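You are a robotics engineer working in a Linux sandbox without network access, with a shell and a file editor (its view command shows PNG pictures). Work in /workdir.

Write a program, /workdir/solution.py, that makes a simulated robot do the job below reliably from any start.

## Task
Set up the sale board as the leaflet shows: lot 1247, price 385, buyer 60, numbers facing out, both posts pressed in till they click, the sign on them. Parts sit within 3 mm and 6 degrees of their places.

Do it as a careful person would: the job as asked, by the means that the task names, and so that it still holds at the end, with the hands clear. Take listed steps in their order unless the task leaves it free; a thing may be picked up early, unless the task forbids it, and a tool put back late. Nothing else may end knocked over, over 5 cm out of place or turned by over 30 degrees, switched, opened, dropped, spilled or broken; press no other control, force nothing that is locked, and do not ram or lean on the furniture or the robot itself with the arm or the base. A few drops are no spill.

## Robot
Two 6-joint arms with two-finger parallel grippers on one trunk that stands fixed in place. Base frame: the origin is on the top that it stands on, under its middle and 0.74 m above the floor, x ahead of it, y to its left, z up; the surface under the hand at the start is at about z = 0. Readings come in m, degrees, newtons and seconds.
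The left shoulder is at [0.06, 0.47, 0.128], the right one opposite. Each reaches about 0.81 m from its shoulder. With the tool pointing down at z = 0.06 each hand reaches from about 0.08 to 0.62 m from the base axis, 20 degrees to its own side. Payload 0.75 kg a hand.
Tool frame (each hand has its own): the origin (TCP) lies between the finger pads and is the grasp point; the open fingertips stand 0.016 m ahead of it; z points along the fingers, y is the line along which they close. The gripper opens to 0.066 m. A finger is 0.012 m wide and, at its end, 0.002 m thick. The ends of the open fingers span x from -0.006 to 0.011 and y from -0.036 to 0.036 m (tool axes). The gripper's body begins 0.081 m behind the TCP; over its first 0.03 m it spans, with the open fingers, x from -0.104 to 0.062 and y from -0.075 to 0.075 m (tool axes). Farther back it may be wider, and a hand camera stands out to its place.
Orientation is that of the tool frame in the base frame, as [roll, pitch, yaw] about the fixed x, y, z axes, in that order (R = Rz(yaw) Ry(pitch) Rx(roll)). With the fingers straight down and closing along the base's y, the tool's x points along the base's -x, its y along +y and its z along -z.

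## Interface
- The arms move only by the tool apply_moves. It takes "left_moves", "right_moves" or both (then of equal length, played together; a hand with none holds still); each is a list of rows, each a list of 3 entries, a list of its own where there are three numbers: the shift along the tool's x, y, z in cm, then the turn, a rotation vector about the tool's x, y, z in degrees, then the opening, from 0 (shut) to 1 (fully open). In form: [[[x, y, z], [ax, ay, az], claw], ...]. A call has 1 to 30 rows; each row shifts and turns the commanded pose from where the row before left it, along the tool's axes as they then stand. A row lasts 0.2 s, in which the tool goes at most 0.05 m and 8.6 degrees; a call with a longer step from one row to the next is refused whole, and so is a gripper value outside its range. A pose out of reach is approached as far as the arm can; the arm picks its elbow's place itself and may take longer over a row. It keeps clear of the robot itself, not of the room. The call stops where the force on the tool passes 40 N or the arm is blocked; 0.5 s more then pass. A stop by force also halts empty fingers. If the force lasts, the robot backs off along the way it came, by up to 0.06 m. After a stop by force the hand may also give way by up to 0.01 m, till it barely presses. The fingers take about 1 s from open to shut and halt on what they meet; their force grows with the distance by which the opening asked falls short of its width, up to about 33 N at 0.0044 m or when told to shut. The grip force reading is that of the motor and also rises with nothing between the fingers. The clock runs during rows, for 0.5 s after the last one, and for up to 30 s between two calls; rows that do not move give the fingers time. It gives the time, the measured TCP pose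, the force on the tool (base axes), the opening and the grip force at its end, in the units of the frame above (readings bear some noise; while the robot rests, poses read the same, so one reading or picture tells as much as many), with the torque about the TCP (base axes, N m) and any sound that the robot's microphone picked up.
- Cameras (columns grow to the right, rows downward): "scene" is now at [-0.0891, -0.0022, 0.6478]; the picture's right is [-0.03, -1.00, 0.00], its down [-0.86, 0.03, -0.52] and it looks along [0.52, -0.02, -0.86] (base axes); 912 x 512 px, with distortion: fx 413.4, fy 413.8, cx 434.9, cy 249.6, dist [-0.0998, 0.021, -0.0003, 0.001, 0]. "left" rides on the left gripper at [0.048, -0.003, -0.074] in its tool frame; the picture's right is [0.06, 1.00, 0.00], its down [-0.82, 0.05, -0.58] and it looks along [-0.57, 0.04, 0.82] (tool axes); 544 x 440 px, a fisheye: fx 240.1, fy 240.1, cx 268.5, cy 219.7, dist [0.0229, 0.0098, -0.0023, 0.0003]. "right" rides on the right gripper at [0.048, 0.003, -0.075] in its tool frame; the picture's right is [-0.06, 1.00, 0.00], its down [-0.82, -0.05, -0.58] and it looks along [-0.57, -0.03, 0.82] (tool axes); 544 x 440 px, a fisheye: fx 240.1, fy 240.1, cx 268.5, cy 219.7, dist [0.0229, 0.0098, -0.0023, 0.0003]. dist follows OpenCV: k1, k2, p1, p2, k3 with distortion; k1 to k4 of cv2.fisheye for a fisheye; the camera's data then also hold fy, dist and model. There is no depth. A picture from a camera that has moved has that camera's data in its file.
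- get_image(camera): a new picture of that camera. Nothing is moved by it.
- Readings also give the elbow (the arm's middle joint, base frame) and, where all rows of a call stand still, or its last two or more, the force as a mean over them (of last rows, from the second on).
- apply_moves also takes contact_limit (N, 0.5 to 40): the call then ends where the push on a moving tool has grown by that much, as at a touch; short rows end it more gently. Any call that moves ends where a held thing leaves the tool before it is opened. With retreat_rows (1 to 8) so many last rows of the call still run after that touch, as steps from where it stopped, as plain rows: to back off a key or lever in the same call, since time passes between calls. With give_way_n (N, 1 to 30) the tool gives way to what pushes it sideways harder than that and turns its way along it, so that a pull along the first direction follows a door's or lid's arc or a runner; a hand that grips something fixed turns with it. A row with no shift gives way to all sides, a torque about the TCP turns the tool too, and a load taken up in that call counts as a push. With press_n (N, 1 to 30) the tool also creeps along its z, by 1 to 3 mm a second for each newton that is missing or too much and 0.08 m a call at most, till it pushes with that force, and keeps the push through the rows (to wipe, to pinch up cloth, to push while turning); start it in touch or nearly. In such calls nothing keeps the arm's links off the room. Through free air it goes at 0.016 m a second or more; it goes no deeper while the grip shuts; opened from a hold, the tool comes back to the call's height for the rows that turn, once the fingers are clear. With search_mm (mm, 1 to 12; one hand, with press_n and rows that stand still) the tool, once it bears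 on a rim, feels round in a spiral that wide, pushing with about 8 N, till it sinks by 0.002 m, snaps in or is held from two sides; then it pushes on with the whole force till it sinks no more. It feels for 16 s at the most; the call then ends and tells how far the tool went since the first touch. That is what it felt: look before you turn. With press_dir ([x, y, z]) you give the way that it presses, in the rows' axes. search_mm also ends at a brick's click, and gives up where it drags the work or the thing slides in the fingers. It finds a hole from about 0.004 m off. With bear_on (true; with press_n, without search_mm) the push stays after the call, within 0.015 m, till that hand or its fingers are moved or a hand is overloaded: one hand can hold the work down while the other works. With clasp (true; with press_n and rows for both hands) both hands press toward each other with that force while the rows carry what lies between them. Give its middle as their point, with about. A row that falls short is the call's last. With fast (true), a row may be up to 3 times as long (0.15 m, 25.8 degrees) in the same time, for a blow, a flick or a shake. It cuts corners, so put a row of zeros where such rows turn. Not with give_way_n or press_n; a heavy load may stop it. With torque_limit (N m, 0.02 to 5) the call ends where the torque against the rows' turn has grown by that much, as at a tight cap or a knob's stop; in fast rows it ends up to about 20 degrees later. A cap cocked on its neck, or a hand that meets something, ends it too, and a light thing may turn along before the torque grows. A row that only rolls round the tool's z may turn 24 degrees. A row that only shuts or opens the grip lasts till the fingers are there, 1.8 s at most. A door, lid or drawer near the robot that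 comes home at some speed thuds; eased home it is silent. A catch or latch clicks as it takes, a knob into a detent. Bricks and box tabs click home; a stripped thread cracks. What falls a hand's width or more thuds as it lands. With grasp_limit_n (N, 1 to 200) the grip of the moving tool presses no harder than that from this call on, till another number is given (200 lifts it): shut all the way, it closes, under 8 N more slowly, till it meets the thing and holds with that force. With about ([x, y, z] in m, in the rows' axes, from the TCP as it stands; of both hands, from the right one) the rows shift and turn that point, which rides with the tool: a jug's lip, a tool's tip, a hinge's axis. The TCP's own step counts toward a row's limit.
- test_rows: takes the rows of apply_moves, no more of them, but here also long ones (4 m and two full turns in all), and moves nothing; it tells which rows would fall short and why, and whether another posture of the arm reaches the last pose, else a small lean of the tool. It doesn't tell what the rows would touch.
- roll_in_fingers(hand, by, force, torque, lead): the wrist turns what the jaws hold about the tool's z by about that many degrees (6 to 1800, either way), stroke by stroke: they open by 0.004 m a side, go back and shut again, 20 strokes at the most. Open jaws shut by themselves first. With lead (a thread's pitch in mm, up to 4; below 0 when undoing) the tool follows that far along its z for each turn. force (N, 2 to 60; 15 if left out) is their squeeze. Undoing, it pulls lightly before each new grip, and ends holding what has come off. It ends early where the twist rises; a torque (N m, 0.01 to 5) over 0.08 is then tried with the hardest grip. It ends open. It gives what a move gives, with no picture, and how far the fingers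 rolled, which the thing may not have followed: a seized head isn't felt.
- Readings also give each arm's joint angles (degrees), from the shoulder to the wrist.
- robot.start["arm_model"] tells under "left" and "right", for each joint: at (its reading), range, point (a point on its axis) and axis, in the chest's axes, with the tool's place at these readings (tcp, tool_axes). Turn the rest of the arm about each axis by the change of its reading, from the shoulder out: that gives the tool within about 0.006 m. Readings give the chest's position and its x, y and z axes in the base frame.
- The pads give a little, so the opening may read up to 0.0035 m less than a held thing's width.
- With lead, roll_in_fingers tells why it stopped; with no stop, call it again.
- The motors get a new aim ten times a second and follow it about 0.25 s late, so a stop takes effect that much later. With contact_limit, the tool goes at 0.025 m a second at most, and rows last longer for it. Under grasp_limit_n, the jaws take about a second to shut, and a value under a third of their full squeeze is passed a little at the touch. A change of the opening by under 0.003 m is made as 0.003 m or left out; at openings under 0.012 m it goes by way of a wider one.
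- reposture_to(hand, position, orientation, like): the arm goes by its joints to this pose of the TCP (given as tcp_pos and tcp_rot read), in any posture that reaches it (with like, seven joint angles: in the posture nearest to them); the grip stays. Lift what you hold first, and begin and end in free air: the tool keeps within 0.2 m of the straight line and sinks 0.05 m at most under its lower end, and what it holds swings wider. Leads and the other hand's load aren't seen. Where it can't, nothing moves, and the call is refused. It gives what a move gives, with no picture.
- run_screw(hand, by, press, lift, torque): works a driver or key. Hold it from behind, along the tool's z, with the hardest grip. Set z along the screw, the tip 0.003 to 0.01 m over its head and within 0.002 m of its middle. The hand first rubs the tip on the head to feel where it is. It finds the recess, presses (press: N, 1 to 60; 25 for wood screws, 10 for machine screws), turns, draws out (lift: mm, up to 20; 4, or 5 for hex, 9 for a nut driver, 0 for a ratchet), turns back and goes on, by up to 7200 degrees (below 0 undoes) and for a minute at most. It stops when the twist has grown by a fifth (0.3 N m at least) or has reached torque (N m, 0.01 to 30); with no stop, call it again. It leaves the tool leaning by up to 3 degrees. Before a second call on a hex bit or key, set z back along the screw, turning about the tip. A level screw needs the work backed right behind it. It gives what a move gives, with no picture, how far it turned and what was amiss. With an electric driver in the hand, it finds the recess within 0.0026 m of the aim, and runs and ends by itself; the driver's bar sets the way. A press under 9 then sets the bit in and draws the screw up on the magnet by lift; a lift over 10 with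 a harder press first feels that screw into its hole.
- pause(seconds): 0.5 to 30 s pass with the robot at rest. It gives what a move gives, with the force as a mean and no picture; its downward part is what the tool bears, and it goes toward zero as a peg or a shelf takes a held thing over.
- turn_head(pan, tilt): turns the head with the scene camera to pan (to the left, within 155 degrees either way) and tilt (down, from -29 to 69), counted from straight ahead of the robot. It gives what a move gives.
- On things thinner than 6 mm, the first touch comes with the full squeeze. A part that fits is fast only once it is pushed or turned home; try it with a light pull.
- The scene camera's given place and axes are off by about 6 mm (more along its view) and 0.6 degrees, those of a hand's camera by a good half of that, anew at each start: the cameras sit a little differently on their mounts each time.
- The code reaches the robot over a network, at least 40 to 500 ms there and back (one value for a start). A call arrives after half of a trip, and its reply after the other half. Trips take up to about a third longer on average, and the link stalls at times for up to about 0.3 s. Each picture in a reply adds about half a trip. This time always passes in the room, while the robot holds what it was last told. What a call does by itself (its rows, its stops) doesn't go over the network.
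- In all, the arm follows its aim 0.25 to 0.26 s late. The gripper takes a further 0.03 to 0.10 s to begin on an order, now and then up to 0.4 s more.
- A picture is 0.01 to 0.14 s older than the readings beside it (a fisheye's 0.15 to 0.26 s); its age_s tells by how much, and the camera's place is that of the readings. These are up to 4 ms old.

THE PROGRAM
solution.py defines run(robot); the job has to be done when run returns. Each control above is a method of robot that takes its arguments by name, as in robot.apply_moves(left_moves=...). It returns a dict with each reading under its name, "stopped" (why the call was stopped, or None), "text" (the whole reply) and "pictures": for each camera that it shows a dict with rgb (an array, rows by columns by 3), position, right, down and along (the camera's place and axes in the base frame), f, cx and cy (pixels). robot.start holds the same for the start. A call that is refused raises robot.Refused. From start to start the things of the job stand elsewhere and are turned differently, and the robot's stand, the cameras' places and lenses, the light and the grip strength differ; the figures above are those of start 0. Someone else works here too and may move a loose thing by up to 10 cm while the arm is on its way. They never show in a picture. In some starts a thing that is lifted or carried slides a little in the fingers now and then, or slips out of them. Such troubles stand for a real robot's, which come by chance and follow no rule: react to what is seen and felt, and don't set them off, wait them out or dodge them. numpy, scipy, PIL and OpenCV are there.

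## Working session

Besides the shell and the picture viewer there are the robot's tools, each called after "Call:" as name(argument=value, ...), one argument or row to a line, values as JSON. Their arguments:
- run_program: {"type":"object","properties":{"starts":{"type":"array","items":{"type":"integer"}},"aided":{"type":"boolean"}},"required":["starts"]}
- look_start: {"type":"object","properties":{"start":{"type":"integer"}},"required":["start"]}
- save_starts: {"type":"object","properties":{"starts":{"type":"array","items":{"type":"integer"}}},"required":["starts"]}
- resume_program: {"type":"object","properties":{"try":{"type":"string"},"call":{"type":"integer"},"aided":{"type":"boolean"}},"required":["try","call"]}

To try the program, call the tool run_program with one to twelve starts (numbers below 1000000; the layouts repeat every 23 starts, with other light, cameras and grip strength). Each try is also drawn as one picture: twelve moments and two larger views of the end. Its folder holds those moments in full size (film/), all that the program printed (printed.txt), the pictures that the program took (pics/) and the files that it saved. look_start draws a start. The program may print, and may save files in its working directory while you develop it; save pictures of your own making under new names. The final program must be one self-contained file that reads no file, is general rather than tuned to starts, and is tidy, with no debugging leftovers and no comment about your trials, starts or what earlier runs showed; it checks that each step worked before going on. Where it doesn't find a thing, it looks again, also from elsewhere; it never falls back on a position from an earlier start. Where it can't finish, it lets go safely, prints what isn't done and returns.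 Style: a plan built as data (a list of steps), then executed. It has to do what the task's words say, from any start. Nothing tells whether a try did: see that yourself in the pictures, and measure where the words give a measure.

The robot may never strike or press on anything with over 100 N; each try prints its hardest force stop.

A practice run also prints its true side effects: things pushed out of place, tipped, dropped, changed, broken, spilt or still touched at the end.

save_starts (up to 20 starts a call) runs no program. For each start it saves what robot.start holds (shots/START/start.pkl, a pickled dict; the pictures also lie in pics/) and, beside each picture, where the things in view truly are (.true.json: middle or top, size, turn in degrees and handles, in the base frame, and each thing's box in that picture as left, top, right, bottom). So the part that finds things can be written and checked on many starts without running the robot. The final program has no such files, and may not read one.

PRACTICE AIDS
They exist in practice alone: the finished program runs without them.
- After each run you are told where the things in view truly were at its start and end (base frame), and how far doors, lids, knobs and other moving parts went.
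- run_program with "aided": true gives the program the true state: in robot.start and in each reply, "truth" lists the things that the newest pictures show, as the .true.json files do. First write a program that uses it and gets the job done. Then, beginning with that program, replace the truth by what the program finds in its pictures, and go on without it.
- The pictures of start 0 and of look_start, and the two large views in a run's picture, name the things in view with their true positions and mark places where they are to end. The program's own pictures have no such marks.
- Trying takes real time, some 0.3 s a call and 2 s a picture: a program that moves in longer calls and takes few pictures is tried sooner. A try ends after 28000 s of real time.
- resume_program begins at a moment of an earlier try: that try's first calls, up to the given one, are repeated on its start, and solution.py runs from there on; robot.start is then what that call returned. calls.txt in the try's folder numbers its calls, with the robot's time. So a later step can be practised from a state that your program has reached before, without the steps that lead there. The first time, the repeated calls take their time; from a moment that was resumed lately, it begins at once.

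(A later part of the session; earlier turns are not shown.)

```bash
cd /workdir && wc -l src/*.py && cat src/10_geometry.py src/20_shapes.py
```

```text
  129 src/10_geometry.py
  166 src/20_shapes.py
  283 src/30_view.py
   55 src/35_digits.py
  338 src/40_belief.py
   96 src/60_paths.py
  205 src/65_planner.py
  161 src/70_arms.py
  388 src/80_job.py
 1821 total
"""Sets up the sale board: number blocks into their pockets, two posts pressed home, the sign on top.

One Kalman filter holds the arms' and cameras' errors and the pose of every thing; it is fed by
fitting edge models of the things to the pictures. A planner picks hand, grip and path for each move.
Metres and radians throughout; a pose is a 4 x 4 matrix; a thing's frame has x to its right, y to
its back and z up, with the origin in the middle of its foot.
"""
import contextlib
import itertools
from collections import Counter, namedtuple

import cv2
import numpy as np
from scipy.spatial import ConvexHull
from scipy.spatial.transform import Rotation

MM, DEG = 1e-3, np.pi / 180
HANDS = ('left', 'right')
UP = np.array([0., 0., 1.])


class Trouble(Exception):
    """A step went otherwise than planned."""


# ---------------------------------------------------------------- poses

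def pose(position=(0, 0, 0), rotation=np.eye(3)):
    position, rotation = np.asarray(position, float), np.asarray(rotation, float)
    T = np.zeros(np.broadcast_shapes(position.shape[:-1], rotation.shape[:-2]) + (4, 4))
    T[..., :3, :3], T[..., :3, 3], T[..., 3, 3] = rotation, position, 1
    return T


def turn(axis, angle):
    """The pose turned about axis 0, 1 or 2; angle may be an array."""
    i, j = (axis + 1) % 3, (axis + 2) % 3
    T = np.zeros(np.shape(angle) + (4, 4))
    T[..., axis, axis] = T[..., 3, 3] = 1
    T[..., i, i] = T[..., j, j] = np.cos(angle)
    T[..., j, i] = np.sin(angle)
    T[..., i, j] = -T[..., j, i]
    return T


def shift(x=0., y=0., z=0.):
    return pose((x, y, z))


def inv(T):
    R = np.swapaxes(T[..., :3, :3], -1, -2)
    return pose(-(R @ T[..., :3, 3:])[..., 0], R)


def apply(T, points):
    return np.atleast_2d(points) @ np.swapaxes(T[..., :3, :3], -1, -2) + T[..., None, :3, 3]


def twist(d):
    """The pose of a shift and a rotation vector."""
    return pose(d[..., :3], Rotation.from_rotvec(d[..., 3:]).as_matrix())


def untwist(T):
    return np.concatenate([T[..., :3, 3], Rotation.from_matrix(T[..., :3, :3]).as_rotvec()], -1)


def carry(T):
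    """The matrix that takes a small twist in the frame T to the same motion in T's parent frame."""
    R = T[:3, :3]
    return np.block([[R, np.cross(T[:3, 3], R.T).T], [np.zeros((3, 3)), R]])


def norm(v):
    return np.linalg.norm(v, axis=-1)


def unit(v):
    return v / (norm(v)[..., None] + 1e-12)


# ---------------------------------------------------------------- the arms' kinematics

SHOULDER = {'left': np.array([.06, .47, .128]), 'right': np.array([.06, -.47, .128])}
ELBOW, FOREARM, HAND_LENGTH = np.array([.0595, 0, .3]), .3, .2
JOINT_LOW = {hand: np.array([waist, -95, 34, -120, 14, -170]) * DEG for hand, waist in zip(HANDS, (-75, -60))}
JOINT_HIGH = {hand: np.array([waist, 66, 165, 120, 121, 170]) * DEG for hand, waist in zip(HANDS, (60, 75))}


def links(hand, q):
    """The frames of the six joints and of the tool at joint angles q."""
    waist = pose(SHOULDER[hand]) @ turn(2, q[..., 0])
    shoulder = waist @ turn(1, q[..., 1])
    elbow = shoulder @ pose(ELBOW) @ turn(1, q[..., 2])
    roll = elbow @ shift(z=FOREARM) @ turn(2, q[..., 3])
    pitch = roll @ turn(1, q[..., 4])
    wrist = pitch @ turn(2, q[..., 5])
    return waist, shoulder, elbow, roll, pitch, wrist, wrist @ shift(z=HAND_LENGTH)


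def forward(hand, q):
    return links(hand, q)[-1]


def inverse(hand, T):
    """The joint angles, elbow up, of a tool pose; beyond reach they are those of the stretched arm."""
    w = T[..., :3, 3] - HAND_LENGTH * T[..., :3, 2] - SHOULDER[hand]
    upper, crook = norm(ELBOW), np.arctan2(ELBOW[0], ELBOW[2])
    bend = np.arccos(np.clip((norm(w) ** 2 - upper ** 2 - FOREARM ** 2) / (2 * upper * FOREARM), -1, 1))
    waist = np.arctan2(w[..., 1], w[..., 0])
    shoulder = (np.arctan2(norm(w[..., :2]), w[..., 2]) - crook
                - np.arctan2(FOREARM * np.sin(bend), upper + FOREARM * np.cos(bend)))
    M = turn(1, -shoulder - bend - crook) @ turn(2, -waist) @ T
    return np.stack([waist, shoulder, bend + crook, np.arctan2(M[..., 1, 2], M[..., 0, 2]),
                     np.arccos(np.clip(M[..., 2, 2], -1, 1)), np.arctan2(M[..., 2, 1], -M[..., 2, 0])], -1)


def leeway(hand, q):
    """How far the joints are from the ends of their working ranges (below 0: outside)."""
    return np.minimum(q - JOINT_LOW[hand], JOINT_HIGH[hand] - q).min(-1)


def jacobian(hand, q):
    """The tool's speed and spin (base axes) for each joint's speed."""
    *frames, tool = links(hand, q)
    axes = np.array([F[:3, k] for F, k in zip(frames, (2, 1, 1, 2, 1, 2))])
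    return np.hstack([np.cross(axes, [tool[:3, 3] - F[:3, 3] for F in frames]), axes]).T


# ---------------------------------------------------------------- shapes

# Each paint's colour on an upright face and on a level one.
PAINTS = dict(mat=((108, 140, 118), (108, 140, 118)), wood=((120, 88, 44), (175, 140, 91)),
              white=((172, 180, 165), (223, 230, 218)), yellow=((156, 132, 25), (224, 204, 126)),
              blue=((35, 77, 104), (87, 134, 180)), red=((86, 40, 33), (141, 70, 68)),
              brass=((130, 98, 18), (140, 110, 40)), pine=((147, 131, 87), (200, 178, 135)),
              robot=((38, 42, 40), (48, 53, 50)))
PALETTE, ROOM_COLOUR = np.array(list(PAINTS.values()), float), np.array([185, 194, 185])
MAT, WOOD, WHITE = (list(PAINTS).index(paint) for paint in ('mat', 'wood', 'white'))
MOST_PLANES = 14


def box(x0, x1, y0, y1, z0, z1):
    return np.array(list(itertools.product((x0, x1), (y0, y1), (z0, z1)))) * MM


def ring(radius, z, x=0, y=0):
    a = np.arange(12) * 30 * DEG
    return np.c_[x + radius * np.cos(a), y + radius * np.sin(a), np.full(12, z)] * MM


def rod(radius, z0, z1, x=0, y=0):
    return np.vstack([ring(radius, z0, x, y), ring(radius, z1, x, y)])


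class Shape:
    """Convex solids, each (corners, paint), with their edges eased, and the rims of holes in their tops.

    An edge is its two ends and the normals of its two faces; those of the rims come last.
    """

    def __init__(self, solids, rims=(), eased=MM):
        planes, edges, owners = [], [], []
        for n, (corners, _) in enumerate(solids):
            hull = ConvexHull(corners)
            faces = np.round(hull.equations, 6) + 0.
            planes.append(np.resize(np.unique(faces, axis=0), (MOST_PLANES, 4)))
            for f, triangle in enumerate(hull.simplices):
                for k, g in enumerate(hull.neighbors[f]):
                    if g > f and faces[f, :3] @ faces[g, :3] < .9999:
                        edges.append([*corners[np.delete(triangle, k)], faces[f, :3], faces[g, :3]])
                        owners.append(n)
        for rim in rims:
            edges += [[a, b, UP, UP] for a, b in zip(rim, np.roll(rim, -1, 0))]
        self.edges, self.planes, self.eased = np.array(edges), np.array(planes), eased
        self.corners = [corners for corners, _ in solids]
        self.paints = np.array([list(PAINTS).index(paint) for _, paint in solids])
        self.edge_paints = self.paints[owners]
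        self.centres = np.array([corners.mean(0) for corners in self.corners])
        self.radii = np.array([norm(corners - corners.mean(0)).max() for corners in self.corners])
        self.low, self.high = np.vstack(self.corners).min(0), np.vstack(self.corners).max(0)
        self.middle = (self.low + self.high) / 2
        self.outline = np.vstack([np.linspace(a, b, 2 + int(norm(b - a) / .012)) for a, b, _, _ in self.edges])


def resting_poses(shape):
    """A shape on the table on each of its faces, the upright one first."""
    turns = [np.eye(4), turn(0, np.pi)] + [turn(axis, side * 90 * DEG) for axis in (0, 1) for side in (-1, 1)]
    return [shift(z=-apply(T, np.vstack(shape.corners))[:, 2].min()) @ T for T in turns]


def skin(corners, spacing):
    """Points all over a solid whose eight corners are ordered like those of a box."""
    c = corners.reshape(2, 2, 2, 3)
    steps = [np.linspace(0, 1, 1 + int(np.ceil(norm(np.diff(c, axis=k)).max() / spacing))) for k in range(3)]
    u = np.array(list(itertools.product(*steps)))
    u = u[((u == 0) | (u == 1)).any(1)]
    return np.einsum('ni,nj,nk,ijkd->nd', *[np.c_[1 - w, w] for w in u.T], c)


# The board's steps from the top down: paint of the row, front, back, height, line of the pockets, their count (mm).
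STEPS = (('white', 12, 100, 98, 32, 4), ('yellow', -44, 12, 60, -24, 3), ('blue', -100, -44, 22, -80, 2))
POCKET_DEPTH, POST_DEPTH, POST_SHOULDER, POST_LENGTH = 14, 25, 77, 95
POCKETS = {paint: [(121 - 48 * k, y, height) for k in reversed(range(count))]
           for paint, _, _, height, y, count in STEPS}
HOLES = [(-120, 84, 98), (120, 84, 98)]

BOARD = Shape([(box(-155, 155, front, back, 0, height), 'wood') for _, front, back, height, _, _ in STEPS]
              + [(box(-147, -57, y - 6, y + 6, height, height + 34), paint) for paint, _, _, height, y, _ in STEPS],
              [box(x - 20.7, x + 20.7, y - 9.75, y + 9.75, z, z)[[0, 4, 6, 2]]
               for row in POCKETS.values() for x, y, z in row] + [ring(7.4, z, x, y) for x, y, z in HOLES])
BLOCKS = {paint: Shape([(box(-20, 20, -9, 9, 0, 56), paint)]) for paint in POCKETS}
POST = Shape([(rod(7.1, 0, POST_SHOULDER), 'brass'), (rod(4.05, POST_SHOULDER, POST_LENGTH), 'brass')])
HOLDER = Shape([(box(-50, 50, -22, 22, 0, 24), 'pine')])
SIGN = Shape([(box(-140, 140, -9, 9, 0, 50), 'red')])
LEAFLET = Shape([(apply(shift(y=-96.5 * MM) @ turn(0, -26.9 * DEG), box(-210, 210, 0, 3, 0, 297)), 'white'),
                 (box(-210, 210, -94, 96.5, 0, 1), 'white')])
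POLE_LEAN = turn(1, -12.2 * DEG)
BODY = Shape([(rod(52, 0, 40), 'robot'), (apply(POLE_LEAN, rod(36, 0, 620)), 'robot')]
             + [(corners, 'robot') for y in (-470, 470)
                for corners in (rod(108, 0, 24, 60, y), rod(62, 0, 170, 60, y), box(-140, 0, y - 42, y + 42, 0, 50))])

# A finger's sections along the tool's z: z, then x and y (beyond the half opening) from and to (mm).
FINGER = ((16, -1.8, 8.1, 0, 2), (-20, -14.5, 15, 3.5, 18.3), (-40, -23, 23, 5.5, 27), (-68, -29, 29, 7, 29))
FINGER_PIECES = [np.array([[s[1 + i], s[3 + j], s[0]] for i in (0, 1) for j in (0, 1) for s in pair]) * MM
                 for pair in zip(FINGER, FINGER[1:])]
HAND_PIECES = [box(-36, 30, -75, 75, -100, -68), box(-104, -55, -26, 26, -130, -83), box(40, 62, -9, 9, -90, -68),
               box(-35, 35, -35, 35, -230, -100)]
FINGERS = {side: Shape([(corners * (1, side, 1), 'robot') for corners in FINGER_PIECES]) for side in (-1, 1)}
FINGERTIPS = {side: Shape([(FINGER_PIECES[0] * (1, side, 1), 'robot')]) for side in (-1, 1)}
PALM = Shape([(corners, 'robot') for corners in HAND_PIECES])
UPPER_ARM = Shape([(box(-35, 35, -48, 48, -30, 320), 'robot'), (box(0, 95, -48, 48, 265, 335), 'robot')])
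LOWER_ARM = Shape([(rod(46, 0, 320), 'robot')])
FULL_OPENING = .066
PAD = np.array([3., 0, 12]) * MM


def gripper_points():
    """Points on the gripper, the side to which each opens, and the room that each needs."""
    parts = [(skin(corners * (1, side, 1), spacing * MM), side, room * MM) for side in (-1, 1)
             for corners, spacing, room in zip(FINGER_PIECES, (8, 14, 16), (0, 2, 3))]
    parts += [(skin(corners, spacing * MM), 0, room * MM)
              for corners, spacing, room in zip(HAND_PIECES, (17, 18, 12, 26), (4, 5, 3, 10))]
    return (np.vstack([p for p, _, _ in parts]),
            *(np.concatenate([np.full(len(part[0]), part[k]) for part in parts]) for k in (1, 2)))


GRIPPER, GRIPPER_SIDE, GRIPPER_ROOM = gripper_points()


def arm_bodies(hand, q, opening):
    _, shoulder, elbow, _, _, _, tool = links(hand, q)
    return ([(UPPER_ARM, shoulder), (LOWER_ARM, elbow), (PALM, tool)]
            + [(FINGERS[side], tool @ shift(y=side * opening / 2)) for side in FINGERS])


class Solids:
    """The solids of several bodies, each (shape, pose), in the base frame."""

    def __init__(self, bodies):
        self.planes = np.vstack([shape.planes @ inv(T) for shape, T in bodies])
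        self.centres = np.vstack([apply(T, shape.centres) for shape, T in bodies])
        self.radii = np.concatenate([shape.radii for shape, _ in bodies])
        self.paints = np.concatenate([shape.paints for shape, _ in bodies])
        self.owners = np.concatenate([[k] * len(shape.paints) for k, (shape, _) in enumerate(bodies)])

    def distance(self, points, within=.05):
        """Each point's distance to the nearest solid, up to `within` (below 0: inside it)."""
        flat = points.reshape(-1, 3)
        nearest = np.full(len(flat), within)
        gaps = norm(self.centres - np.clip(self.centres, flat.min(0), flat.max(0))) - self.radii
        for k in np.flatnonzero(gaps < within):
            close = np.flatnonzero(((flat - self.centres[k]) ** 2).sum(1) < (self.radii[k] + within) ** 2)
            heights = self.planes[k, :, :3] @ flat[close].T + self.planes[k, :, 3:]
            nearest[close] = np.minimum(nearest[close], heights.max(0))
        return nearest.reshape(points.shape[:-1])

    def cast(self, origin, rays):
        """For each ray: how far it goes, and the body (-1: none), the paint and the colour that it meets."""
        depth, solid, level = np.full(len(rays), np.inf), np.full(len(rays), -1), np.zeros((len(rays), 1))
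        toward = self.centres - origin
        grazing = np.where(norm(toward) > self.radii, np.sqrt(abs(norm(toward) ** 2 - self.radii ** 2)), -np.inf)
        passes = rays @ toward.T > grazing
        for k in np.flatnonzero(passes.any(0)):
            i, planes = np.flatnonzero(passes[:, k]), self.planes[k]
            slope = rays[i] @ planes[:, :3].T + 1e-12
            t = -(planes[:, :3] @ origin + planes[:, 3]) / slope
            entries = np.where(slope < 0, t, -np.inf)
            enter, leave = entries.max(1), np.where(slope < 0, np.inf, t).min(1)
            hit = (0 < enter) & (enter < leave) & (enter < depth[i])
            depth[i[hit]], solid[i[hit]] = enter[hit], k
            level[i[hit], 0] = np.maximum(planes[entries[hit].argmax(1), 2], 0)
        paint = np.append(self.paints, MAT)[solid]
        colour = PALETTE[paint, 0] * (1 - level) + PALETTE[paint, 1] * level
        return depth, np.append(self.owners, -1)[solid], paint, colour
```

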